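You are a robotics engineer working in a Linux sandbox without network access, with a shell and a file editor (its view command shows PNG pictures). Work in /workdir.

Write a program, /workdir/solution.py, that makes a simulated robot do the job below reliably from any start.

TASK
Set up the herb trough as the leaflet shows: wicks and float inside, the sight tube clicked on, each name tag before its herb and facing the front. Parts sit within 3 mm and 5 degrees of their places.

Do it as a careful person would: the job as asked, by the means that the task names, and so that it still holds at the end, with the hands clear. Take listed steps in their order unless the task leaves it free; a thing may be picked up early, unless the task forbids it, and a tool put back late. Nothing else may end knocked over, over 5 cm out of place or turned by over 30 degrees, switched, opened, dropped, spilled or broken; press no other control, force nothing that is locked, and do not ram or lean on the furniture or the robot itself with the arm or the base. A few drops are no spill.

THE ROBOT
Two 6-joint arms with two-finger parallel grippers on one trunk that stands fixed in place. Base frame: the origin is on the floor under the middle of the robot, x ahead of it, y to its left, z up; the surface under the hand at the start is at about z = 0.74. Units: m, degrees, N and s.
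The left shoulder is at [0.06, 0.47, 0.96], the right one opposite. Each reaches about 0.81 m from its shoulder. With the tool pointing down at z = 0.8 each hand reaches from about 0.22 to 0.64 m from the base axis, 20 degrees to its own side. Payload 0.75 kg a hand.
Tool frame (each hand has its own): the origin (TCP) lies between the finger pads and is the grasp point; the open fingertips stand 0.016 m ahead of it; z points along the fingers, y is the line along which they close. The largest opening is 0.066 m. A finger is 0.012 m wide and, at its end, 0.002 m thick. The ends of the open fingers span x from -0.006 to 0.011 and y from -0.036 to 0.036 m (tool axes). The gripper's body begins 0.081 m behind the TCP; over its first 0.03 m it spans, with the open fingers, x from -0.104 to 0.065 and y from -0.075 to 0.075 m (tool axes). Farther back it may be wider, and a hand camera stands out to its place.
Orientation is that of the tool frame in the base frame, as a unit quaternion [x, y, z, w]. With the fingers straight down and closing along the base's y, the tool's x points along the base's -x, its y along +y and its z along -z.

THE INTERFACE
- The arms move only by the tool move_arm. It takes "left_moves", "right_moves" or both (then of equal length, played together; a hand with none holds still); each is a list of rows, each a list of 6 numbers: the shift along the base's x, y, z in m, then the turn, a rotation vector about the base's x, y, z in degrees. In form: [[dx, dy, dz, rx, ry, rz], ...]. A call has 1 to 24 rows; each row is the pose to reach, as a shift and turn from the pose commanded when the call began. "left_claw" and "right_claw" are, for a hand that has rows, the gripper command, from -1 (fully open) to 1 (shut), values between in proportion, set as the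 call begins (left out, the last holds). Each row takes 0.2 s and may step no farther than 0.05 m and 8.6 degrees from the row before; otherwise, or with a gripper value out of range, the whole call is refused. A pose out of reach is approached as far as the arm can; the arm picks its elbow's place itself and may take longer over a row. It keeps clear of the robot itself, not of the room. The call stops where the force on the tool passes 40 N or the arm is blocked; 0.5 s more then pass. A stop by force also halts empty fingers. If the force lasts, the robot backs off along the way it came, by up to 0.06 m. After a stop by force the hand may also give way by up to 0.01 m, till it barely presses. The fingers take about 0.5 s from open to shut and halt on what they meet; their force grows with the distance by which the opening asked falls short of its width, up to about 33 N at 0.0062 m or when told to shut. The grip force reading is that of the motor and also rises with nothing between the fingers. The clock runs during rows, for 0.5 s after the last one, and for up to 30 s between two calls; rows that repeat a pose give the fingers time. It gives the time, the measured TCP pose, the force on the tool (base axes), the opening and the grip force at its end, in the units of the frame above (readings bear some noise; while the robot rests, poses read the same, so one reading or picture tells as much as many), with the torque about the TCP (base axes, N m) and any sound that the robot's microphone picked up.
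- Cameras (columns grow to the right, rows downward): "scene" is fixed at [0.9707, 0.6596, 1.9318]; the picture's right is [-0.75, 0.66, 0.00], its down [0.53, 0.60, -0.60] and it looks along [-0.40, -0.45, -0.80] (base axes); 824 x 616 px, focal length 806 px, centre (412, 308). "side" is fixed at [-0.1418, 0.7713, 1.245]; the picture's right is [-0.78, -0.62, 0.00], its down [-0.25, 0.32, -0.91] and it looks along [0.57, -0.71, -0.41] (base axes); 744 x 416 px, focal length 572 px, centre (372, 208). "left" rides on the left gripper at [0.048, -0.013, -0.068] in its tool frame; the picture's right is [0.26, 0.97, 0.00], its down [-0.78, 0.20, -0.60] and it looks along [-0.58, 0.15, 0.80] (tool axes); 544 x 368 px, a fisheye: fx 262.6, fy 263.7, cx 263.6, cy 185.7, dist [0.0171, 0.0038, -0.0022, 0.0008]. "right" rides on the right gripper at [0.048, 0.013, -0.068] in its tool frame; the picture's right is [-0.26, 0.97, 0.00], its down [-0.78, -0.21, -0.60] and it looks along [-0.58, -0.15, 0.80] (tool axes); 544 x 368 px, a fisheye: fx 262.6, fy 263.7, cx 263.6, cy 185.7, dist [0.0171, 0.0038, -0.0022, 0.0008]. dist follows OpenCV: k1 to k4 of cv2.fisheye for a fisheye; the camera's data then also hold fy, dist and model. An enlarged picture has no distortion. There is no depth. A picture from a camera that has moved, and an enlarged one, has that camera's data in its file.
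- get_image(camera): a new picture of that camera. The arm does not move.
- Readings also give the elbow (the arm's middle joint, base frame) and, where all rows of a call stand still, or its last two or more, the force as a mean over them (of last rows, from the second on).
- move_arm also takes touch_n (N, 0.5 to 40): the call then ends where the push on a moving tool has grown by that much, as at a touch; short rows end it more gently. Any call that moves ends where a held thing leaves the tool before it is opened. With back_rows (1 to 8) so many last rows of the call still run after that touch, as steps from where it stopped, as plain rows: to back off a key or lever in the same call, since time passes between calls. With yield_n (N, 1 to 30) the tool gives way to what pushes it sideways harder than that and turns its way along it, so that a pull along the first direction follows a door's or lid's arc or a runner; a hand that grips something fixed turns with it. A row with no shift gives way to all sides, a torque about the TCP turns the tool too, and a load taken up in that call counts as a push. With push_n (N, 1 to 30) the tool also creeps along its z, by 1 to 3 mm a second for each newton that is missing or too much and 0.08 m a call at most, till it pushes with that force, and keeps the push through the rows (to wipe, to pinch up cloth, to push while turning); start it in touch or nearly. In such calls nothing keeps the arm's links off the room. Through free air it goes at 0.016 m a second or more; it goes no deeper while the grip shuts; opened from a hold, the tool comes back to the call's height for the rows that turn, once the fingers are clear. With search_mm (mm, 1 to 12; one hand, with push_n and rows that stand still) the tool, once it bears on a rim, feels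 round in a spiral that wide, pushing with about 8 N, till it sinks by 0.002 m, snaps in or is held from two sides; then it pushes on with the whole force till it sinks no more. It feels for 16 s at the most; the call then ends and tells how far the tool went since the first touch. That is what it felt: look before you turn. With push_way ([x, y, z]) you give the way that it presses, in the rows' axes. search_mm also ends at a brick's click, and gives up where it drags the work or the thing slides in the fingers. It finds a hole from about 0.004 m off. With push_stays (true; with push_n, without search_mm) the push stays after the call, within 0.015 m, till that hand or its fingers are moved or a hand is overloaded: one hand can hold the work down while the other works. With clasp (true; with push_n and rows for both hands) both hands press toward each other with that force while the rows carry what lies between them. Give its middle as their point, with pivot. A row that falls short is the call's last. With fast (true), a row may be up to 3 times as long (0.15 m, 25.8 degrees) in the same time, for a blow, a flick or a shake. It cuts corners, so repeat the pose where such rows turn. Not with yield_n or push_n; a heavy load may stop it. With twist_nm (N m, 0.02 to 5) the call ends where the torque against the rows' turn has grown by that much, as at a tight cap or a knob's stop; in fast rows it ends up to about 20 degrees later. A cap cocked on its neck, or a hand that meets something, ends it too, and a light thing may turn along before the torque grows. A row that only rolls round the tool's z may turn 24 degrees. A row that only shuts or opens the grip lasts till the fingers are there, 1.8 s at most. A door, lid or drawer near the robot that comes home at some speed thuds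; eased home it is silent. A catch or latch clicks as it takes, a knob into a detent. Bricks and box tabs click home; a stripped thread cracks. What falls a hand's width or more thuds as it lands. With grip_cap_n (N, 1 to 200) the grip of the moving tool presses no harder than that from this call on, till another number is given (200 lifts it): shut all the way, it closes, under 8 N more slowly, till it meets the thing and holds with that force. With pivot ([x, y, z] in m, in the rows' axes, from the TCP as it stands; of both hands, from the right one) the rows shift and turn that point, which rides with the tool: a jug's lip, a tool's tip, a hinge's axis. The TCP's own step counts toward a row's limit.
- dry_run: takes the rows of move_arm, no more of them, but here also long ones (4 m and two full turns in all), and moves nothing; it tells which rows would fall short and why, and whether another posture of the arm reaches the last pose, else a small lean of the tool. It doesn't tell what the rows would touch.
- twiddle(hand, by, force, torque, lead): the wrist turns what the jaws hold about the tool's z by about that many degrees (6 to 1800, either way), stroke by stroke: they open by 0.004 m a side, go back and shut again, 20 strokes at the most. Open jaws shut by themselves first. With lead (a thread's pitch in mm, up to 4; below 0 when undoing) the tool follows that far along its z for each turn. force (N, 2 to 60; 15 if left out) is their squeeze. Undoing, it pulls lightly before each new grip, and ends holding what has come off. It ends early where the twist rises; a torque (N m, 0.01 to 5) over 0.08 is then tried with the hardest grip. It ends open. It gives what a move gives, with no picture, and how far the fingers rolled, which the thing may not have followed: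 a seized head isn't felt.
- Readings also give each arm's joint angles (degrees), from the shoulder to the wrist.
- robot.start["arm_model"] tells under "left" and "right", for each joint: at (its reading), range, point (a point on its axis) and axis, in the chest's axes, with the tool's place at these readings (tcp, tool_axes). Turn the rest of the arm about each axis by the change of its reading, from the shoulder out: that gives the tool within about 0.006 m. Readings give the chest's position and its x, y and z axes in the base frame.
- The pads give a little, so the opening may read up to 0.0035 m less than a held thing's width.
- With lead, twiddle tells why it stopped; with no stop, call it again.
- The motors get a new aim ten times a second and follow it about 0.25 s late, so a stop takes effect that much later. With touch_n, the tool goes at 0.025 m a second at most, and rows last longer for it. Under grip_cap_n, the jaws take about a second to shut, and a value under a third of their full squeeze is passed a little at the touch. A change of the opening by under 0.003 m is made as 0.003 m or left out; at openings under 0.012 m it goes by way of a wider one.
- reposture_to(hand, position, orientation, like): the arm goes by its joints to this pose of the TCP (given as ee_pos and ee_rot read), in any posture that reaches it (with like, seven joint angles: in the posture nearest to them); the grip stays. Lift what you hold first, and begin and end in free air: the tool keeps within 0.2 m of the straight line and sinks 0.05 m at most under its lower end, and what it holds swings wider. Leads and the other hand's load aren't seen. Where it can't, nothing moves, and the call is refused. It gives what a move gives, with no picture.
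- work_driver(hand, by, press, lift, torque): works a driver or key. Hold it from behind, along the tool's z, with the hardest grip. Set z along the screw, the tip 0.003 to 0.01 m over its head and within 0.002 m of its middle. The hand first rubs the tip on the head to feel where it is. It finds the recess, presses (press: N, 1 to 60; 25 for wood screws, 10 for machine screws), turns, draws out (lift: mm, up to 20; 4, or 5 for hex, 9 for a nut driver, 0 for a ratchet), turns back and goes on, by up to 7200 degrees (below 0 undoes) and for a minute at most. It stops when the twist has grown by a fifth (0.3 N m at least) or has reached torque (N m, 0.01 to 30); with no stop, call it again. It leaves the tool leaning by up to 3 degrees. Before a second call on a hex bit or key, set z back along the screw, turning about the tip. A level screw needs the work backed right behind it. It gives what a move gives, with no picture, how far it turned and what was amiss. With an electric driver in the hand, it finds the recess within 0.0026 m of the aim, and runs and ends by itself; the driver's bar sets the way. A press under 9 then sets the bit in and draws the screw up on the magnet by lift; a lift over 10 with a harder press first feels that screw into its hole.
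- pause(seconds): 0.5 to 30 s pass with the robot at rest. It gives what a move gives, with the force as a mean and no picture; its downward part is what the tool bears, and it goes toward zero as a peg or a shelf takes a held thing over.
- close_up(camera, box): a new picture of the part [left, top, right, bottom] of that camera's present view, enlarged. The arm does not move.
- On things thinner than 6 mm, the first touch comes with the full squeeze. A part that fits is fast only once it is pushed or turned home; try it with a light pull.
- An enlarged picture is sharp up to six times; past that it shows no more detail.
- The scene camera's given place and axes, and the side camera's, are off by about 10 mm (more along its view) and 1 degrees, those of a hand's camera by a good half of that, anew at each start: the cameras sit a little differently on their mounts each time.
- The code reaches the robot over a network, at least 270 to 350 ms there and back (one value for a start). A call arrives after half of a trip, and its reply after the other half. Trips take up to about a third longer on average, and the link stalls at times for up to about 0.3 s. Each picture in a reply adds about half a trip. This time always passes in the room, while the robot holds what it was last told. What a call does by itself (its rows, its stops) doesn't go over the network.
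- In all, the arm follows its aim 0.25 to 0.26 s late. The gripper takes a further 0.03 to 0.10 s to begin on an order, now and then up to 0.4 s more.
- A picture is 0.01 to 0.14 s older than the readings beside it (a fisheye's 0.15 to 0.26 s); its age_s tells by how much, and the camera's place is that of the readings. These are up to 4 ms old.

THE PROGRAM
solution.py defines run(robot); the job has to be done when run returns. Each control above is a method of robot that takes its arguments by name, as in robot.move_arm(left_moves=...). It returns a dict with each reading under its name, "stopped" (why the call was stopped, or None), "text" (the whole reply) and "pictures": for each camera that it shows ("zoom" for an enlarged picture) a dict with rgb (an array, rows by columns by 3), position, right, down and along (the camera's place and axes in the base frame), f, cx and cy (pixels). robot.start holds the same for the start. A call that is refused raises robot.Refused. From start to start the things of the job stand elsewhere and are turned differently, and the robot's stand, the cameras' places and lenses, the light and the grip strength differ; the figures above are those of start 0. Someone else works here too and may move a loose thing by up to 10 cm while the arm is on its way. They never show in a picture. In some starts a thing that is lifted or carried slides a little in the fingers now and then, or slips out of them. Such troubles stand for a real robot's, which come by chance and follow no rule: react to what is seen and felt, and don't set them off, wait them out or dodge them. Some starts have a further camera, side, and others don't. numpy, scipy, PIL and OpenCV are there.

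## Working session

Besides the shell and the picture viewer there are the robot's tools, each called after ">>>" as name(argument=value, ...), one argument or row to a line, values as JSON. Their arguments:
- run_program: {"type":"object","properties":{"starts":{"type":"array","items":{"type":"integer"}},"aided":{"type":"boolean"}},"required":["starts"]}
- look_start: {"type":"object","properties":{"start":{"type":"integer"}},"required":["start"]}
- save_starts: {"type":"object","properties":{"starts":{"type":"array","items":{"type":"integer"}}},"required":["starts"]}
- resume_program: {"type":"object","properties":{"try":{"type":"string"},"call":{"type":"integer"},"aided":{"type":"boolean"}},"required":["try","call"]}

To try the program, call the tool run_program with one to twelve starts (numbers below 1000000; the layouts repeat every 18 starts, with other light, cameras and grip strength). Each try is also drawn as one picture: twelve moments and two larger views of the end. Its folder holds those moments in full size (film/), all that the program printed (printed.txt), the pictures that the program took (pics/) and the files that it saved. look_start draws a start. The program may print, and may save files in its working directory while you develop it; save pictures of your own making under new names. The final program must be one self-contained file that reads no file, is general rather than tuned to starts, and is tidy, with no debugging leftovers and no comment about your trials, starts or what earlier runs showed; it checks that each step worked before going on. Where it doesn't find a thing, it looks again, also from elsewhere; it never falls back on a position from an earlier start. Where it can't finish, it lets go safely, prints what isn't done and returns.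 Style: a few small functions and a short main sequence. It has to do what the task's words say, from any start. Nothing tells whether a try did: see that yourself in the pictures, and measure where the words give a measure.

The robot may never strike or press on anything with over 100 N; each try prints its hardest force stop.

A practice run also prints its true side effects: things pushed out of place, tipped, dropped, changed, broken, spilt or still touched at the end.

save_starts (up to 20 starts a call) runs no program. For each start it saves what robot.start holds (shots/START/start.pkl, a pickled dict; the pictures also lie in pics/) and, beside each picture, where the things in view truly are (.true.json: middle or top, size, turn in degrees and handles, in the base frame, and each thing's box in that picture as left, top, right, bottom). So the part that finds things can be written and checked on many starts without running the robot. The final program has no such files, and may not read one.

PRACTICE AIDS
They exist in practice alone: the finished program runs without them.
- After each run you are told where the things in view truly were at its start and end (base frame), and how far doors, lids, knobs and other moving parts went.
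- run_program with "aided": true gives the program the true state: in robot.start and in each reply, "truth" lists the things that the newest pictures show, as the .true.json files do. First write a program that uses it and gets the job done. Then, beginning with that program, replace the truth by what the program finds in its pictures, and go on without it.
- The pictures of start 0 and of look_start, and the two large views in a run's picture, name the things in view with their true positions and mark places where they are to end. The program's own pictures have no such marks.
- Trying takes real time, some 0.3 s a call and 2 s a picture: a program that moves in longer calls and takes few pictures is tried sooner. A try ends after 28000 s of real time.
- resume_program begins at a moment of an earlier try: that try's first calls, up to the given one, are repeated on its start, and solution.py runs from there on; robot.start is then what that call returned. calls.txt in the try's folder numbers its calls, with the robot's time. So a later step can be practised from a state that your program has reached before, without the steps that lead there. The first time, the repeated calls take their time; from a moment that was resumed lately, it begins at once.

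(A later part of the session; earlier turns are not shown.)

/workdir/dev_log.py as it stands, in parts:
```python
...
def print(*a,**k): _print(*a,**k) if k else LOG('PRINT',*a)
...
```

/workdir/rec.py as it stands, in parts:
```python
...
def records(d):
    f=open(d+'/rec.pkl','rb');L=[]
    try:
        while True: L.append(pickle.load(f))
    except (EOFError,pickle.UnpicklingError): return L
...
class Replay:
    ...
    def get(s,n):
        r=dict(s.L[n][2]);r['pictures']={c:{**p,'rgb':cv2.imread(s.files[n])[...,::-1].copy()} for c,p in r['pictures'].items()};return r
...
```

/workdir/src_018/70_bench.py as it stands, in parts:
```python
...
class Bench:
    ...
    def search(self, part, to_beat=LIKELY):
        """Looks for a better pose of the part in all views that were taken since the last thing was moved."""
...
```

View /tmp/m.png

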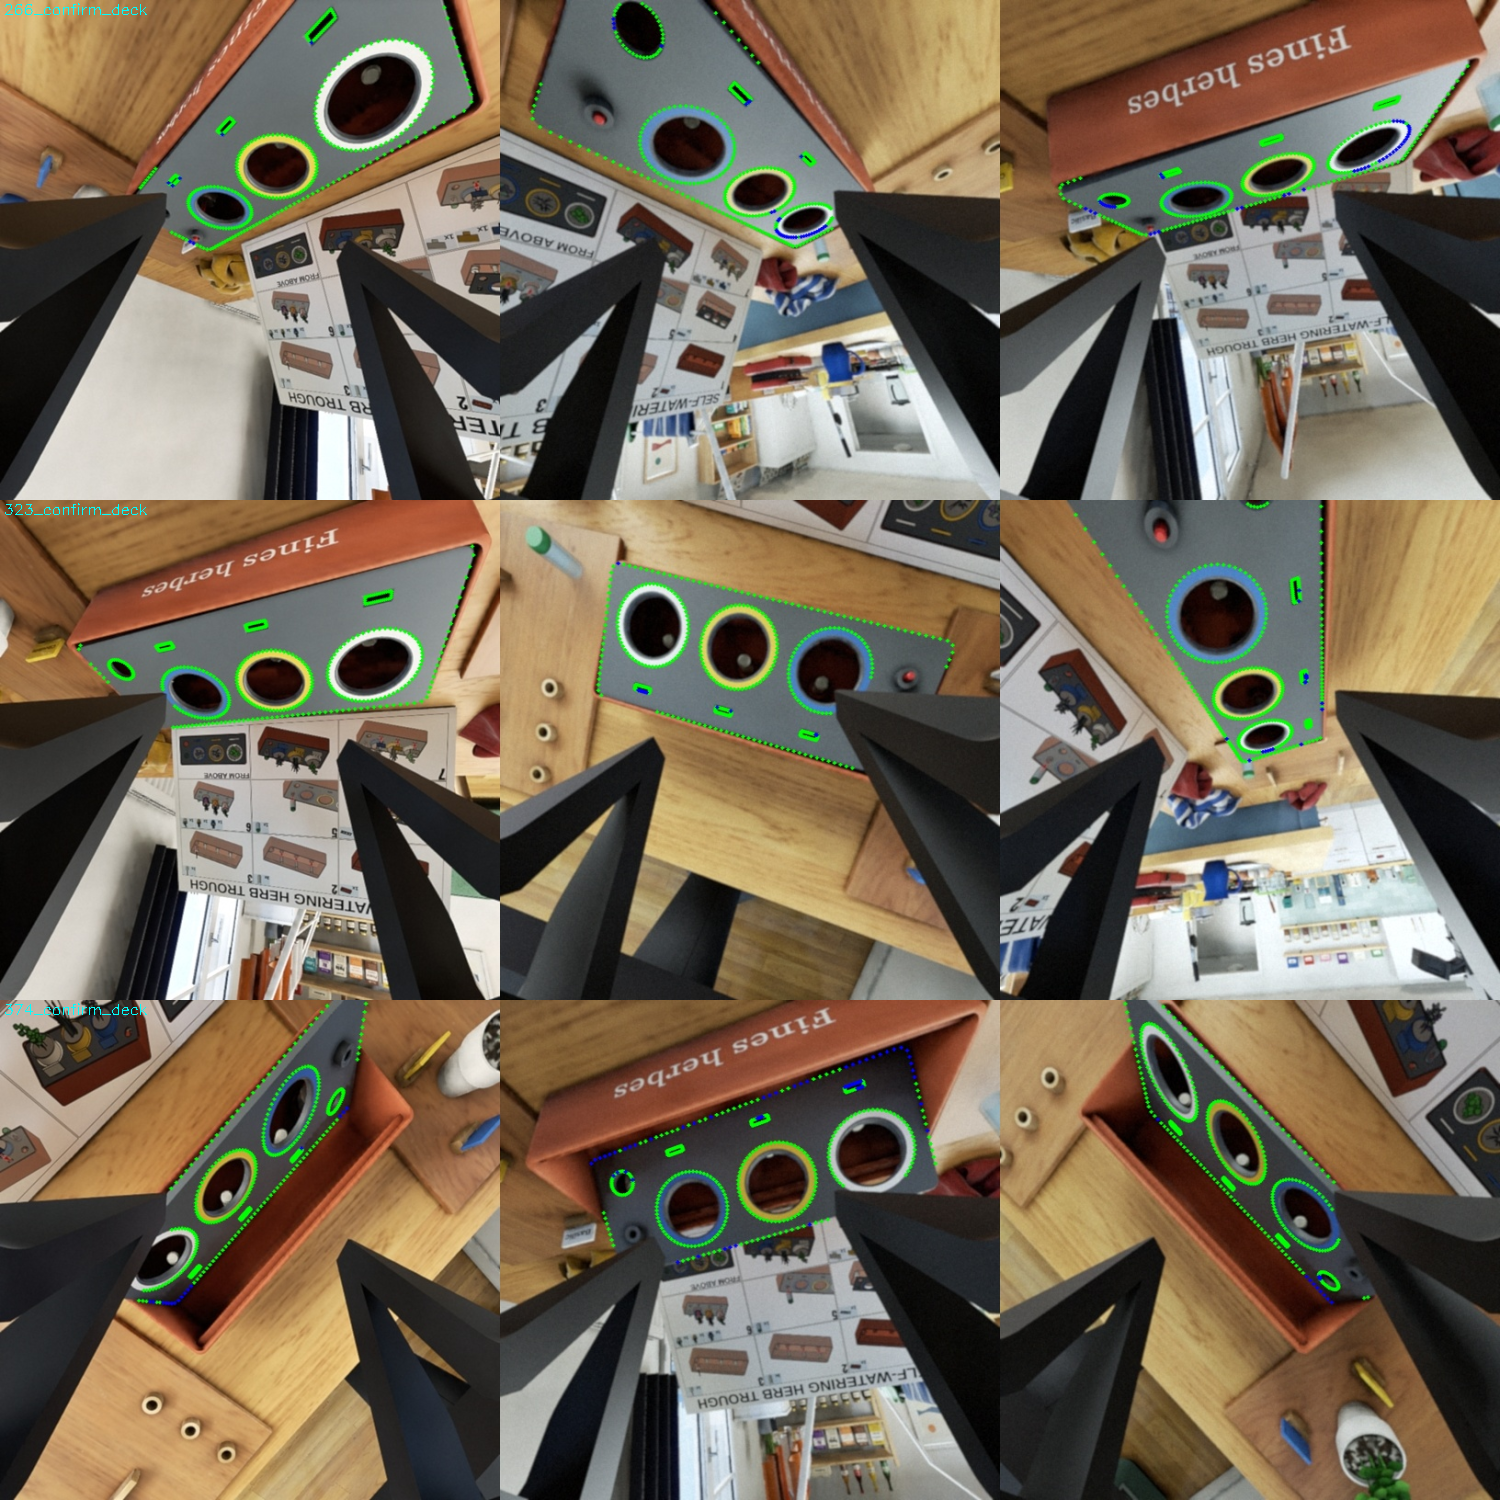

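View /tmp/m2.png

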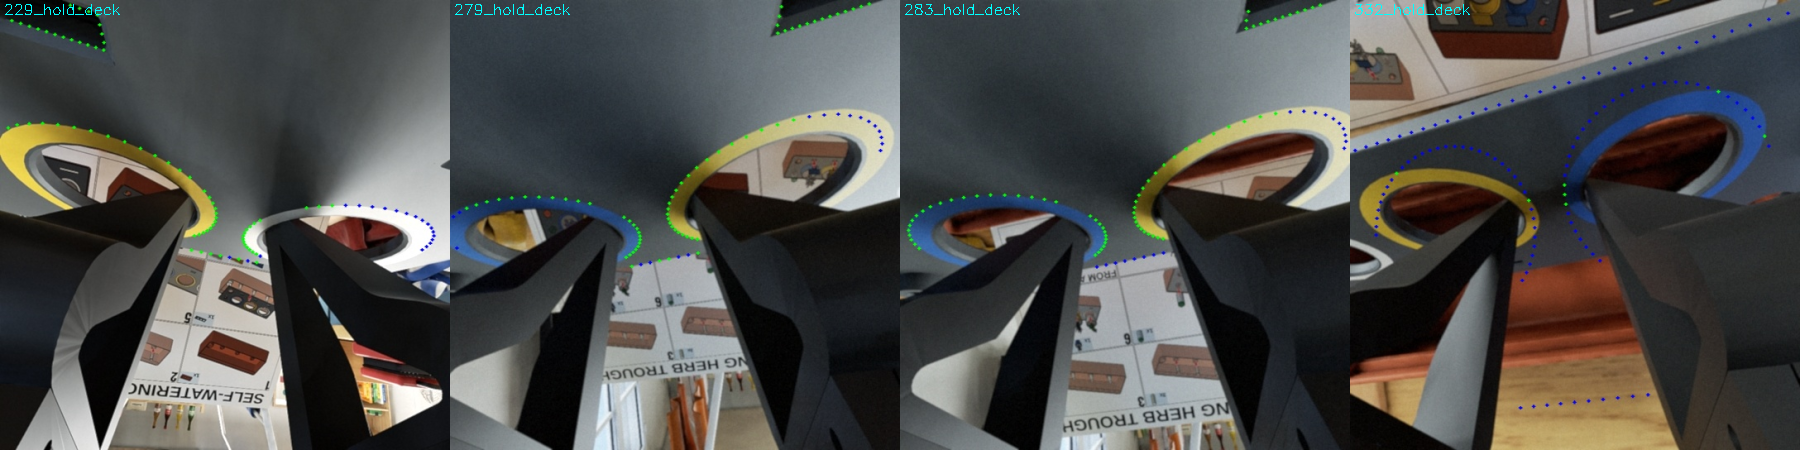

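```bash
cd /workdir; cat > dk.py <<'E'
import sys,re
from rec import records
for d in sys.argv[1:]:
    L=records('runs/'+d);on=False;print('==',d)
    for l in open(f'runs/{d}/log.txt'):
        if ' plan ' in l: on=' plan deck' in l and 'w31' in l
        if on and l[0]=='#' and not re.search('confirm|room|find',l):
            n=int(l.split()[0][1:]);T={x['name']:x for x in L[n][2].get('truth') or []};D,R=T.get('trough deck'),T.get('herb trough')
            t='' if not(D and R) else '   T %s y%d t%d'%([round(1e3*(a-b)) for a,b in zip(D['centre'],R['centre'][:2]+[.809])],D['yaw']-R['yaw'],D['tilt'])
            s=re.sub(r'the .* tool went since the first touch| cpu.*|: it sank.*','',' '.join(l.split()[2:])).replace('-0.0','0').replace('0.0 ','0 ')
            print(n,s[:90]+t)
E
python3 dk.py 019_start83 019_start107 019_start122
```

```text
== 019_start83
203 plan deck 2.2 l w31 l35/e99>l35/e47 [0.483, 076, 0.799]   T [-14, 392, -41] y95 t0
209 at (1.0 -0.8 0.8|-0.1 0.1 0) [-1. 1. 1.]   T [-14, 392, -41] y95 t0
210 grip gap 30 22.1   T [-12, 392, -40] y95 t0
212 hold deck 1 0.90 (0.8 0 -0.6|0.3 -0.4 0.2)   T [-13, 392, -13] y95 t1
213 PRINT Trying again: the deck slipped from the fingers.   T [23, 248, -23] y63 t34
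236 plan deck 7.9 l w31 l-59/e71>l-25/e32 [0.484, 076, 0.799]   T [23, 248, -23] y63 t34
257 plan deck 2.8 l w31 l59/e71>l25/e46 [0.443, 08, 0.798]   T [64, 253, -23] y64 t34
264 at (1.0 0.5 -0.5|-0.2 0 0.0) [ 5. -6. -3.]   T [64, 253, -23] y64 t34
265 grip gap 29.6 21.8   T [64, 253, -23] y65 t34
267 hold deck 1 0.92 (0 0 -0.3|0 -0.2 -0.2)   T [65, 253, 5] y65 t35
269 hold deck 1 0.83 (0.3 0 -0.1|0.2 -0.1 0.1)   T [-1, 1, 49] y-1 t1
271 hold deck 1 0.83 (0 0 0.0|0 0 0.0)   T [-2, 1, 50] y0 t1
274 above (-0.4 0.6 37.4|0.1 0 0.0) [-2. 2. -5.]   T [-1, 1, 38] y0 t0
280 down (-1.1 -0.2 12.9|-0.1 -0.1 -0.3) [ 0. -1. 2.] -4.1 -1.2 -0.3 -2.6 0 0.8   T [-1, 0, 14] y0 t0
282 above (0 -0.5 10.9|-0.2 -0.3 -0.3) [ 5. -7. -2.]   T [0, 0, 11] y0 t0
285 down (-0.3 0 2.8|-0.6 -0.5 0) [ 2. -2. 3.] -0.6 3.8 4.8   T [-1, 0, 2] y0 t1
289 holds deck (-0.6 -0.9 -0.2|0.1 -0.1 0.2)   T [0, 1, 0] y0 t0
289 holds deck (-0.6 -0.9 -0.2|0.1 -0.1 0.2)   T [0, 1, 0] y0 t0
== 019_start107
264 plan deck 1.8 l w31 l30/e104>l30/e51 [0.538, 011, 0.798]   T [-40, 376, -41] y94 t0
272 at (0.4 0.5 0.3|0.1 -0.2 0.2) [ 2. -0. 3.]   T [-40, 376, -41] y94 t0
273 grip gap 29.7 32.6   T [-39, 376, -41] y93 t0
274 PRINT Trying again: the deck slipped from the fingers.   T [-40, 377, -41] y93 t0
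293 plan deck 2.1 l w31 l-30/e104>l-30/e53 [0.538, 011, 0.799]   T [-40, 377, -41] y93 t0
299 at (1.1 -0.1 -0.3|0 0 -0.1) [-6. 2. 1.]   T [-40, 377, -41] y93 t0
300 grip gap 30 33.0   T [-38, 377, -41] y93 t0
302 hold deck 1 0.98 (-0.3 -0.3 0.1|0 0.5 0.1)   T [-39, 376, -12] y93 t0
304 hold deck 1 0.98 (-0.2 -0.1 0.2|0.2 0.1 0.1)   T [-2, 2, 53] y0 t1
306 hold deck 1 0.98 (0 0 0.0|0 0 0.0)   T [-1, 1, 51] y0 t1
314 above (0.2 -1.8 40.7|-0.4 0.2 0.1) [-0. -0. 1.]   T [1, -2, 42] y0 t1
320 down (-0.8 1.0 4.6|0.4 0.4 -0.1) [ 3. -1. 2.] -7.4 -9.5 -7.6 -7.4 -6.4 -6.6   T [0, 0, 7] y0 t1
327 above (-0.4 -0.8 10.3|-0.1 -0.3 -0.5) [ 4. -4. -1.]   T [1, -1, 12] y0 t0
330 down (1.5 -0.4 4.2|0.1 -0.6 -0.1) [-8. 7. 10.] 0.1 3.2 7.5   T [2, -1, 5] y0 t5
331 feel : [0023, 0.0014, 0065] stopped in row 3 (left hand)   T [-1, 1, 1] y0 t0
331 down (-0.6 1.0 -2.2|0.1 -0.7 0.2) [ 6. -6. 0.]   T [-1, 1, 1] y0 t0
335 holds deck (-1.1 -0.8 -1.1|0.6 0 0.2)   T [-1, 1, 0] y0 t0
335 holds deck (-1.1 -0.8 -1.1|0.6 0 0.2)   T [-1, 1, 0] y0 t0
== 019_start122
256 plan deck 4.9 l w31 l45/e90>l45/e37 [0.464, -0.104, 0.799]   T [-18, 372, -41] y84 t0
274 plan deck 3.2 l w31 l45/e90>l45/e44 [0.438, -0.106, 0.799]   T [8, 375, -41] y84 t0
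281 at (-0.7 1.0 -1.0|0.1 0.1 0.1) [ 0. -2. 2.]   T [8, 375, -41] y84 t0
282 grip gap 31.1 32.7   T [9, 373, -40] y84 t0
284 hold deck 1 0.00 (0 0 0.0|0 0 0)   T [9, 374, -19] y83 t22
284 PRINT Trying again: the deck has swung round in the fingers.   T [9, 374, -19] y83 t22
311 plan deck 3.8 l w31 l45/e90>l45/e44 [0.437, -0.107, 0.798]   T [10, 374, -41] y84 t0
318 at (0.2 -0.6 0.8|-0.2 0 0.1) [1. 1. 2.] -0.7 0 0.3 0.4 0.1 2.1 6.6   T [10, 374, -41] y84 t0
319 grip gap 30.2 33.4   T [11, 373, -41] y84 t0
321 hold deck 1 0.85 (-0.1 0 0.0|0.1 -0.5 0.5)   T [10, 374, -13] y84 t0
323 hold deck 1 0.85 (-0.1 -0.1 0.5|0.3 -0.1 0.6)   T [-1, 1, 51] y0 t1
325 hold deck 1 0.80 (-0.1 -0.1 0.2|0 0 0.1)   T [1, 1, 49] y1 t1
333 above (-0.5 -0.6 38.5|0 0.1 -0.2) [-2. 3. -4.]   T [-1, -1, 39] y1 t1
339 down (-0.1 -0.8 13.2|-0.3 0 -0.1) [ 0. -0. 2.] -1.1 -2.8 -1.8 -2.4 -0.3 0.7   T [-1, -1, 13] y1 t1
344 above (-0.5 -0.3 10.3|-0.1 0.2 0.0) [-1. 1. -5.]   T [-1, -1, 10] y1 t1
346 down (0.6 -2.2 10.0|-0.4 -0.6 -0.2) [-6. 11. 6.] 3.2 7.6   T [0, -3, 9] y1 t0
349 above (-0.2 0.2 13.7|-0.1 0.1 0.1) [-2. 4. -1.]   T [-1, 0, 14] y1 t1
352 down (2.1 -1.7 10.4|-0.7 -0.7 0.2) [-5. 12. 6.] 2.3 3.8 7.6   T [1, -2, 10] y1 t1
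353 feel : [0009, 001, 0055] stopped in row 3 (left hand)   T [0, -4, 5] y1 t2
353 down (0.9 -3.6 5.7|-1.2 -0.3 -0.2) [ 3. -10. 1.]   T [0, -4, 5] y1 t2
354 feel : [0008, 0.0029, 0018]   T [1, -1, 0] y0 t0
354 down (-1.2 -2.9 6.9|-2.6 -2.1 -1.6) [-8. 12. 10.]   T [1, -1, 0] y0 t0
358 holds deck (-0.8 0.2 0.4|-0.3 -0.1 -0.2)   T [1, 1, 0] y1 t0
358 holds deck (-0.8 0.2 0.4|-0.3 -0.1 -0.2)   T [1, 1, 0] y1 t0
```

```bash
cd /workdir; python3 dk.py $(cd runs; ls -d 01[679]_*) | grep -E "^==|plan|grip gap| at |hold " | awk '/^==/{r=$2} /plan/{printf "\n%s %s %s", r, $5,$7; n=0} / at /{printf " at %s %s %s",$3,$4,$5} /grip gap/{printf " gap %s F%s",$4,$5} / hold /{if(n++==0) printf " hold %s %s %s %s %s",$6,$7,$8,$9,$NF}'; cat dev_exp.py | head -40
```

```text
016_start40 l l35/e98>l35/e49 at (-0.6 0.4 -0.5|0.2 gap 29.9 F33.1 hold (0.6 0.1 0.2|-0.5 0.5 t0
016_start42 l l-15/e113>l-15/e52 at (0.9 -0.5 -0.1|-0.1 gap 29.8 F32.8 hold (-0.7 0.1 -0.2|0.2 0 t0
016_start43 l l35/e80>l35/e52 at (2.1 -1.3 4.7|-0.3 gap 28.8 F28.2 hold (8.6 1.9 3.6|-3.0 1.1 t9
016_start43 l l-30/e83>l-30/e47 at (1.7 -1.2 4.0|-0.4 gap 29.2 F28.2 hold (2.3 0.2 0.8|-0.4 -0.2 t1
016_start44 l l20/e117>l20/e52 at (0.3 -0.3 -0.4|-0.2 gap 29.5 F20.8 hold (0 0.1 -0.6|0 0.2 t0
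016_start45 l l35/e96>l35/e53 at (0.7 0 -0.5|-0.1 gap 30.4 F25.7 hold (-0.5 -0.6 0.7|0 -1.3 t0
016_start46 l l20/e98>l20/e63 at (-0.5 0.4 -0.8|0.2 gap 29.8 F32.1 hold (-0.1 -0.1 0.2|0 -0.3 t0
016_start48 l l35/e99>l35/e51 at (0 1.0 -0.7|0 gap 30.2 F30.6 hold (0.8 0.5 7.8|-0.1 -17.6 t18
016_start50 l l45/e91>l45/e41 at (0.3 0.7 0.5|-0.2 gap 30.2 F33.3 hold (-0.7 -0.4 0.1|0.4 -0.1 t0
016_start50 r l0/e70>l0/e68 at (-0.4 0.9 0.6|0.2 gap 29.3 F32.8 hold (-0.1 0.1 0.3|-0.1 1.1 t1
016_start51 l l5/e131>l5/e54 at (-0.3 0.1 -0.7|-0.2 gap 29.4 F21.7 hold (-1.0 -0.4 -0.5|0.3 0.4 t0
016_start52 l l45/e82>l45/e42 at (0.8 -0.7 0.7|-0.3 gap 30 F32.4 hold (-0.1 -0.4 0.5|-0.1 -1.0 t1
016_start53 l l30/e105>l30/e52 at (0.5 0.1 -0.1|0 gap 29.7 F33.1 hold (0.7 -0.5 -0.3|-0.3 0.4 t1
017_start37 l l-10/e126>l-10/e52 at (0.3 -0.5 -0.9|0 gap 29.8 F20.6 hold (-1.1 0.1 -0.6|-0.1 0.2 t0
017_start38 l l30/e95>l30/e50 at (-0.3 0.3 -0.7|0.2 gap 30 F33.2 hold (-1.1 -0.8 0.1|0.2 -0.6 t0
017_start39 l l-5/e129>l-5/e53 at (-0.6 0.1 -0.4|-0.1 gap 30.4 F25.4 hold (0.4 -0.1 1.4|0.4 3.9 t4
017_start39 l l10/e127>l9/e57 at (-0.6 -0.4 -0.5|0 gap 29.4 F24.4 hold (0.8 0 -1.0|0.2 0.8 t0
017_start47 l l35/e99>l34/e47 at (0.3 0 -0.1|0 gap 29.9 F33.1 hold (0.2 -0.2 -0.6|0.5 0.3 t1
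017_start49 l l35/e100>l34/e50 at (-0.2 -0.4 -0.3|-0.1 gap 30.2 F32.4 hold (0.7 0.4 -1.8|0.7 0.1 t0
017_start54 l l20/e115>l19/e56 at (-0.5 0.9 -0.3|0 gap 29.6 F20.9 hold (0.9 -0.2 -0.7|0.5 0 t0
017_start61 l l35/e80>l35/e51 at (1.2 0.3 0.2|-0.3 gap 29.9 F32.8 hold (0.3 -0.4 -1.5|0.3 -0.8 t1
017_start64 l l10/e98>l9/e58 at (0.5 0.3 -0.9|0.1 gap 30.1 F24.7 hold (0.2 0.2 -0.2|-0.2 0.6 t0
017_start66 l l35/e99>l35/e52 at (-0.6 1.1 -0.4|0.1 gap 30.2 F21.1 hold (-0.1 -0.4 -0.6|0.6 0 t0
017_start68 l l45/e91>l45/e44 at (0.2 0.3 -0.1|0 gap 30.4 F22.3 hold (0 0 0.0|0 0 t19
017_start68 l l40/e73>l44/e44 at (0.6 -0.4 1.2|-0.1 gap 30.3 F23.1 hold (-0.3 -0.2 -1.1|0.7 -0.9 t5
017_start71 l l30/e104>l30/e52 at (0.5 -0.6 -0.9|-0.2 gap 30.4 F25.4 hold (-0.4 -0.5 -1.2|0.9 0.3 t0
019_start100 l l10/e97>l10/e54 at (0.5 -0.1 0.5|0.1 gap 29.9 F33.2 hold (-0.7 0.6 0|-0.2 0.7 t0
019_start104 l l45/e91>l45/e40 at (0.8 -0.8 0.2|-0.5 gap 30.5 F32.9 hold (-0.4 -0.1 0.9|-0.5 0 t0
019_start107 l l30/e104>l30/e51 at (0.4 0.5 0.3|0.1 gap 29.7 F32.6
019_start107 l l-30/e104>l-30/e53 at (1.1 -0.1 -0.3|0 gap 30 F33.0 hold (-0.3 -0.3 0.1|0 0.5 t0
019_start113 l l35/e102>l35/e52 at (0.7 -0.6 0.3|-0.4 gap 30 F27.0 hold (1.2 0.2 -1.6|0.4 0.2 t1
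019_start122 l l45/e90>l45/e37
019_start122 l l45/e90>l45/e44 at (-0.7 1.0 -1.0|0.1 gap 31.1 F32.7 hold (0 0 0.0|0 0 t22
019_start122 l l45/e90>l45/e44 at (0.2 -0.6 0.8|-0.2 gap 30.2 F33.4 hold (-0.1 0 0.0|0.1 -0.5 t0
019_start74 l l30/e96>l30/e50 at (0.3 0.1 0.2|0.1 gap 30 F33.0 hold (-0.6 -0.4 -0.5|0.6 -0.4 t1
019_start79 l l35/e79>l35/e51 at (0.6 0.5 0.6|0 gap 30.2 F25.1 hold (-0.7 -0.2 -0.8|0.1 -0.3 t1
019_start82 l l15/e98>l15/e55 at (-0.2 -0.6 0.8|0.1 gap 29.4 F33.1 hold (-0.8 0 -0.3|0 0.4 t1
019_start83 l l35/e99>l35/e47 at (1.0 -0.8 0.8|-0.1 gap 30 F22.1 hold (0.8 0 -0.6|0.3 -0.4 t1
019_start83 l l-59/e71>l-25/e32
019_start83 l l59/e71>l25/e46 at (1.0 0.5 -0.5|-0.2 gap 29.6 F21.8 hold (0 0 -0.3|0 -0.2 t35
019_start84 l l35/e98>l35/e51 at (-1.2 0 -0.2|-0.1 gap 30 F23.9 hold (0.1 0.3 -1.5|0.6 0.2 t0
019_start85 l l35/e100>l34/e47 at (0.2 -0.8 0.1|-0.2 gap 30.7 F21.5 hold (0.2 -0.6 -0.6|0.6 0.4 t0
019_start85 r l40/e52>l40/e54 at (0.8 -0.6 -2.6|0 gap 30.7 F22.3 hold (-0.7 -0.5 5.5|0.6 -8.9 t9
019_start85 r l-40/e56>l-35/e52 at (0.5 -0.3 -0.4|0.1 gap 31.2 F22.0 hold (0 0 0.0|0 0 t68
019_start95 l l35/e102>l35/e53 at (-0.8 -0.2 0.8|-0.1 gap 29.9 F33.5 hold (0.4 -0.2 -1.2|0.5 -0.1 t0def run(robot):
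    t=[x for x in robot.start['truth'] if x['name']=='herb trough'][0];c=t['centre']
    arm=Arm(robot,'right');o=Arm(robot,'left');o.glide([o.posture(*REST)]);arm.glide([arm.posture(*REST)])
    T=shift([c[0]-.056,c[1]-.05,.80])@turn('z',t['yaw']*DEG+np.pi)@turn('y',np.pi-20*DEG)
    print((arm.chain.joints(T)/DEG).round())
    arm.glide([arm.chain.joints(shift(.12*Z)@T)]);arm.glide(arm.line(T));arm.set_gap(0);print(arm.gap,arm.reading['right_contact_force'])
    arm.follow(arm.line(shift(-.09*X)@arm.tool),speed=.05);print(arm.gap,arm.reading['right_contact_force'],difference(T,arm.tool))
    arm.set_gap(.04);arm.glide(arm.line(shift(.1*Z)@arm.tool))
    arm.set_gap(0)
    T=shift([.27,-.1,.755])@turn('y',np.pi);arm.glide(arm.line(shift(.15*Z)@T));arm.glide(arm.line(T))
    r=robot.move_arm(right_moves=[[0]*6]*3,push_n=6,search_mm=3,push_way=[0,0,-1]);print(r['text'].split('\n')[-3:],r['right_ee_pos'],r['time_s']-arm.reading['time_s'])
    r=robot.move_arm(right_moves=[[0]*6]*3);print(r['right_ee_pos'],r['right_contact_force'])
    r=robot.move_arm(right_moves=[[0,0,.04,0,0,0]]*3);print(r['right_ee_pos'])
```

```bash
cd /workdir && ls && wc -l src/*.py && cat build.py
```

```text
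__pycache__
an1.py
an2.py
an3.py
an4.py
an5.py
an6.py
an7.py
big.py
build.py
chk.py
data
dev_exp.py
dev_log.py
dev_survey.py
dk.py
draw.py
ed.py
fake.py
kin.py
lagdata.py
lg.sh
lib0.py
mont.py
mv.py
off.py
par.sh
pics
plot.py
rec.py
replay.py
rtext.py
runs
seg.py
sfm.py
shots
solution.py
src
src_018
src_v1
start0
t_48.py
t_askew.py
t_bare.py
t_bare2.py
t_bare3.py
t_bare4.py
t_body.py
t_c.py
t_cal.py
t_col.py
t_dk.py
t_dump.py
t_edge.py
t_find.py
t_flat.py
t_gauge.py
t_hard.py
t_kal.py
t_lag.py
t_lag2.py
t_lev.py
t_lev2.py
t_low.py
t_miss.py
t_piece.py
t_plan.py
t_push.py
t_servo.py
t_shape.py
t_stat.py
t_text.py
t_tru.py
t_votes.py
t_w.py
t_why.py
t_why2.py
tab.py
tr.py
v
  135 src/10_geometry.py
  211 src/20_shapes.py
  112 src/30_view.py
  172 src/35_arm.py
  123 src/40_calibrate.py
  171 src/50_fit.py
  137 src/55_find.py
   64 src/60_clutter.py
  169 src/65_plan.py
  154 src/70_bench.py
  331 src/80_job.py
 1779 total
import glob,sys,re
s=''.join(open(f).read() for f in sorted(glob.glob('/workdir/src/[0-9]*.py')))
if len(sys.argv)==1: s=re.sub(r'(?m)^ *(DEBUG\(.*|robot = WRAP\(robot\))\n','',s);assert 'DEBUG' not in s and 'WRAP' not in s
for d in sys.argv[1:]: s+='\n\n'+open(d).read()
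open('/workdir/solution.py','w').write(s);compile(s,'solution.py','exec');print(s.count('\n'),'lines')
```

```bash
cd /workdir && cat src/80_job.py
```

```text
# ---------------------------------------------------------------- handling

def reach(bench, arm, part, grip, lift):
    """Comes down on a part with open fingers, after a last look at it."""

    def tool(distance=0.0):
        return withdrawn(part.pose @ grip.tool, distance)

    bench.go(arm, arm.chain.joints(tool(lift)), grip.opening)
    planned = tool()
    bench.confirm(part, arm.look(apply(part.pose, part.skin)))
    bench.doubtful.add(part)
    if abs(tool() - planned).max() > 0.3:
        raise Failed(f'the {part.name} is turned another way')
    if arm.gap > grip.opening + 2 * MM:
        arm.set_gap(grip.opening)
    arm.settle(tool(lift), PAD, 1.5 * MM, 4 * MM)
    bench.views = []
    arm.glide(arm.line(tool(4 * MM)), speed=0.06)
    arm.settle(tool(), PAD, 1.2 * MM, MM, rounds=4)


def grasp(bench, arm, part, grip, lift):
    reach(bench, arm, part, grip, lift)
    tool = part.pose @ grip.tool
    if apply(tool, hand_points(arm.side, grip.width))[:, 2].min() < apply(part.pose, part.skin)[:, 2].min() + 1.3 * MM:
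        arm.follow(arm.line(shift(-2.5 * MM * Z) @ tool), speed=0.03)  # a flat thing is taken with the fingertips on the table
    DEBUG('at', part, arm, tool, PAD)
    arm.set_gap(0)
    DEBUG('grip', part, arm)
    if abs(arm.gap - grip.width + 1.2 * MM) > 2 * MM + 0.03 * grip.width:
        raise Failed(f'the {part.name} was missed')
    offset = difference(shift(PAD), inv(arm.tool) @ tool @ shift(PAD)) * [1, 0, 1, 0, 1, 0]
    arm.load, arm.hold, part.sunk = part, moved(shift(PAD), offset) @ shift(-PAD) @ inv(grip.tool), 0.0


def release(arm, gap, lift):
    """Stops pushing, opens the fingers and draws them off."""
    arm.load = None
    arm.follow([arm.joints])
    arm.set_gap(gap)
    arm.glide(arm.line(withdrawn(arm.tool, lift)), speed=0.08)


def insert(arm, place, seated, entry):
    """Leads the held part through each gate of a place till the tool has its seated pose; returns whether it got there."""
    part = arm.load

    def height(point=entry):
        return apply(arm.tool, point)[2] - apply(seated, point)[2]

    def home(point=entry):
        return not place.host or part.fast and height(point) < min(5 * MM, place.gates[-1] / 2)

    def passes(gate, floor, above):
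        arm.settle(shift((gate + above) * Z) @ seated, entry, (0.7 if place.host else 2) * MM, 2 * MM, min(1.2 * DEG, MM / part.radius))
        DEBUG('above', part, arm, seated, entry)
        arm.lower(shift(floor * Z) @ seated)
        DEBUG('down', part, arm, seated, entry)
        return not place.host or height() < gate - 3 * MM

    for gate, floor in zip(place.gates, [*np.add(place.gates[1:], 4 * MM), -3 * MM]):
        if not any(passes(gate, floor, above) for above in (3 * MM, 5 * MM)) or height() > floor + 7 * MM:
            break
    for push in (16, 26):
        if not home() and not part.fast and height() < place.gates[0] - 2 * MM:
            arm.follow(arm.line(shift(-2 * MM * Z) @ arm.tool), speed=0.03, push=push)
            DEBUG('down', part, arm, seated, entry)
    for _ in range(2):
        if not home():
            arm.feel(6 if part.fast else 24)
            DEBUG('down', part, arm, seated, entry)
    return home() or home(PAD)


def put(bench, arm, grip, place, symmetry):
    part = arm.load

    def tool(height=0.0):
        return shift(height * Z) @ place.pose @ symmetry @ inv(arm.hold)

    bench.go(arm, arm.chain.joints(tool(place.lift)))
    for _ in range(3):
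        for height in (place.gates[0] + 16 * MM, place.gates[0] + 4 * MM):
            view = arm.look()
            bench.check_hold(arm, view)
            if place.host and part is not bench.deck:
                bench.confirm(place.host, view)
            arm.glide(arm.line(tool(height)), speed=0.08)
        if insert(arm, place, tool(), apply(arm.hold @ inv(symmetry), part.entry)):
            break
        arm.follow(arm.line(shift((tool(place.lift) - arm.tool)[2, 3] * Z) @ arm.tool), speed=0.06)
    else:
        bench.doubtful.add(place.host)
        raise Failed(f'the {part.name} does not go into its place')
    part.pose, part.sunk = place.pose @ symmetry, place.gates[-1]
    release(arm, grip.opening, place.lift)
    view = arm.look()
    if place.host and not bench.follow(place.host, [view]):
        bench.doubtful.add(place.host)
    part.pose = place.pose @ symmetry
    if bench.follow(part, [view], slack(1.5, 1, 0.5, 0.08 / part.radius)) > 0.65 and place.holds(part):
        bench.doubtful.discard(part)


def carry(bench, part, move):
    """Makes one move; a part that cannot be set down where it should goes back where it came from."""
    arm = move.arm
    part.pose = part.pose @ move.first_symmetry
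    grasp(bench, arm, part, move.grip, move.start.lift)
    arm.follow(arm.line(withdrawn(arm.tool, move.start.lift)), speed=0.06)
    seen = bench.check_hold(arm, arm.look(apply(arm.tool @ arm.hold, part.skin)))
    if part is bench.deck and not seen:  # smaller parts may be hidden by the fingers or by leaves
        raise Failed('the deck has swung round in the fingers')
    tools = move.end.pose @ move.last_symmetry @ np.array([move.grip.tool, inv(arm.hold)])
    planned, actual = posture_cost(arm, tools, move.end.lift)
    try:
        if norm(difference(*tools)[3:]) > 5 * DEG and actual > planned + 1:
            raise Failed(f'the {part.name} has turned in the fingers')
        put(bench, arm, move.grip, move.end, move.last_symmetry)
    finally:
        if arm.load:
            put(bench, arm, move.grip, move.start, move.first_symmetry)


def pull(bench, distance):
    """Drags the trough toward the robot by its front wall; returns whether there was a way to."""
    host = bench.host
    holds, goal = list(itertools.product(bench.arms, host.handles)), Place(shift(-distance * X) @ host.pose)
    _, moves = plan_moves(host, holds, Place(host.pose), [], [goal], bench.others(host, bench.trough), bench.clutter)
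    DEBUG('plan', host, _, moves)
    if not moves:
        return False
    arm, grip = moves[0][:2]
    grasp(bench, arm, host, grip, goal.lift)
    arm.follow(arm.line(shift(2 * MM * Z - distance * X) @ arm.tool), speed=0.04)
    host.pose = goal.pose
    bench.pulled += distance
    bench.note(host)
    release(arm, grip.opening, goal.lift)
    return True


def push(bench, goal):
    """Slides the trough away from the robot, with both fingertips against its front wall."""
    trough, deck = bench.trough, bench.deck
    holds = list(itertools.product(bench.arms, trough.pushes))
    _, moves = plan_moves(trough, holds, Place(trough.pose, lift=goal.lift), [], [goal], [], bench.clutter)
    DEBUG('plan', trough, _, moves)
    if not moves:
        raise Failed('the front of the trough is out of reach')
    arm, grip = moves[0][:2]
    reach(bench, arm, deck, grip._replace(tool=inv(bench.assembly[deck]) @ grip.tool), goal.lift)
    way = (goal.pose - trough.pose)[0, 3] * X
    arm.follow(arm.line(shift(way) @ arm.tool), speed=0.04)
    deck.pose = shift(way - 10 * MM * X) @ deck.pose
    bench.note(deck)
    arm.glide(arm.line(shift(goal.lift * Z - 15 * MM * X) @ arm.tool), speed=0.06)


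def let_go(bench):
    """Sets down whatever the hands hold, opens them and raises them."""
    for arm in bench.arms:
        with contextlib.suppress(Failed):
            if arm.load:
                arm.lower(shift((TABLE - apply(arm.tool @ arm.hold, arm.load.skin)[:, 2].min()) * Z) @ arm.tool)
                arm.load.pose = arm.tool @ arm.hold
        with contextlib.suppress(Failed):
            if arm.load or arm.tool[2, 3] < REST[2] - 0.08:
                release(arm, min(arm.gap + 10 * MM, WIDEST), 0.04)


# ---------------------------------------------------------------- the job

def route(bench, part, goals, others):
    """The cost and the moves of the best way to bring a part to one of the goals, past the other parts."""
    holds = [(arm, grip) for arm in bench.arms for grip in part.grips
             if all(piece.distance(apply(grip.tool, hand_body(arm.side))).min() > 4 * MM for piece in part.solids)]
    here = Place(part.pose, gates=(part.sunk,))
    if norm((part.pose - goals[0].pose)[:3, 3]) < 0.025:
        here.lift = goals[0].lift
    cost, moves = plan_moves(part, holds, here, [], goals, others, bench.clutter)
    if cost < 2 or part is bench.deck:
        return cost, moves
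    stops = resting_places(part, others, bench.clutter)
    if part in bench.tags:
        stops += [Place(slot.offset @ turn('z', spin), slot.host, slot.gates, slot.lift) for slot in tag_slots(bench)
                  for spin in (0, np.pi) if all(norm((slot.pose - other.pose)[:3, 3]) > 0.03 for other in others)]
    return plan_moves(part, holds, here, stops, goals, others, bench.clutter)


def clearing(bench, part, goal, distance):
    """What the part's way would cost with the trough that much nearer and loose parts gone, and the room that this needs."""
    trough = bench.trough
    room = [apply(shift(-ahead * X) @ trough.pose, trough.skin) for ahead in np.arange(0.02, distance + 0.03, 0.015) if distance]
    others = [copy.copy(other) if other in bench.assembly else other for other in bench.others(part, *movable(bench))]
    for other in set(others) - set(bench.parts):
        other.pose = shift(-distance * X) @ other.pose
    cost, moves = route(bench, part, [Place(shift(-distance * X) @ goal.pose, lift=goal.lift)], others)
    for move in moves[:1]:
        room += list(hand_sweep(move.arm, move.grip, part.pose @ move.first_symmetry @ move.grip.tool, move.start.lift))
    return cost + 600 * distance ** 2, np.concatenate(room or [np.zeros((1, 3))]), distance


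def movable(bench):
    """The loose parts that can be stood anywhere on the table."""
    return bench.others(bench.deck, *bench.tags, *bench.assembly)


def make_room(bench, part, goal, cost):
    """Moves one thing out of the part's way, if that is worth it; returns whether it did."""

    def in_the_way(room):
        return [other for other in movable(bench) if other is not part and clearance(room, [other]).min() < 6 * MM]

    options = [clearing(bench, part, goal, distance) for distance in (0, 0.03, 0.045, 0.075) if bench.pulled + distance < 0.08]
    best, room, distance = min(((price + 1.5 * len(in_the_way(room)), room, distance) for price, room, distance in options),
                               key=lambda option: option[0])
    DEBUG('room', [round(float(option[0]), 1) for option in options], distance, [other.name for other in in_the_way(room)])
    if not best + 0.5 < cost:
        return False
    for other in in_the_way(room):
        places = [place for place in resting_places(other, bench.others(other), bench.clutter)
                  if norm(room - apply(place.pose, other.middle)).min() > other.radius + 0.03]
        price, moves = route(bench, other, places, bench.others(other)) if places else (np.inf, [])
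        DEBUG('plan', other, price, moves)
        if moves:
            carry(bench, other, moves[0])
            return True
    return distance > 0 and not in_the_way(room) and pull(bench, distance)


def install(bench, part, goal):
    """Brings a part to its place, move by move, and looks and plans anew whenever something goes wrong."""
    for arm in bench.arms:
        arm.tried = []
    for _ in range(16):
        try:
            bench.update(part)
            if part.fast and goal.holds(part):
                bench.assembly[part] = bench.assembly[goal.host] @ inv(goal.host.pose) @ part.pose
                return
            cost, moves = route(bench, part, [goal], bench.others(part))
            DEBUG('plan', part, cost, moves)
            if cost > 2 + len(moves) and make_room(bench, part, goal, cost):
                continue
            if not moves:
                part.pose = None
                raise Failed(f'the {part.name} seems out of reach')
            carry(bench, part, moves[0])
        except Failed as trouble:
            print(f'Trying again: {trouble}.')
            bench.doubtful |= {part, bench.host}
            let_go(bench)
            if part.pose is not None and norm((part.pose - goal.pose)[:2, 3]) < 0.012:  # it will have dropped into its place
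                part.pose = goal.pose
    raise Hopeless(f'the {part.name} could not be put in its place')


def complete(bench, steps):
    """Puts some parts in their places, then looks them over and does again what does not hold."""
    for _ in range(3):
        for part, goal in steps:
            if part not in bench.assembly:
                install(bench, part, goal)
        views = bench.inspect(bench.host)
        for part, goal in steps:
            if bench.follow(part, views, loose_slack(part)) < 0.7 or not goal.holds(part):
                bench.examine(part)
                if part.pose is None or not goal.holds(part):
                    del bench.assembly[part]
        if all(part in bench.assembly for part, _ in steps):
            return
    raise Hopeless('some parts do not stay in their places')


def move_back(bench):
    """Brings the trough back to about where it stood before it was dragged."""
    goal = Place(shift(bench.pulled * X) @ bench.trough.pose, lift=0.08)
    for _ in range(3):
        try:
            push(bench, goal)
        except Failed as trouble:
            print(f'Trying again: {trouble}.')
            let_go(bench)
        bench.update(bench.deck)
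        if (goal.pose - bench.trough.pose)[0, 3] < 0.03:
            return
    print('The trough stands nearer to the robot than it did.')


def seat(host, at, height, gates, lift):
    return Place(shift(np.r_[at, height] * MM), host, np.multiply(gates, MM), lift * MM)


def tag_slots(bench):
    return [seat(bench.deck, at, 2, [13], 32) for at in TAG_PLACES]


def assemble(bench):
    """The steps of the leaflet."""
    trough, deck = bench.trough, bench.deck
    bench.update(trough)
    wicks = sorted(bench.wicks, key=lambda wick: np.inf if wick.pose is None else wick.pose[0, 3] + (not wick.upright))
    sockets = [seat(trough, at, 5, [11], 80) for at in reversed(POT_PLACES)]
    complete(bench, [*zip(wicks, sockets), (bench.float, seat(trough, GAUGE_PLACE, 5, [11.5], 80))])
    install(bench, deck, seat(trough, (0, 0), 58, [35, 8], 52))
    install(bench, bench.tube, seat(deck, GAUGE_PLACE, 15, [8], 40))
    holes = [seat(deck, at, -21, [36], 55) for at in POT_PLACES]
    planting = [*zip(bench.pots, holes), *zip(bench.tags, tag_slots(bench))]
    complete(bench, planting)
    if bench.pulled > 0.04:
        move_back(bench)
        complete(bench, planting)


def run(robot):
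    robot = WRAP(robot)
    bench = Bench(robot)
    DEBUG('start', bench)
    try:
        assemble(bench)
        print('The herb trough is set up.')
    except (Failed, Hopeless) as trouble:
        let_go(bench)
        print(f'Given up: {trouble}. Not in place:', ', '.join(part.name for part in bench.parts if part not in bench.assembly))
    for arm in bench.arms:
        with contextlib.suppress(Failed):
            bench.park(arm)
```

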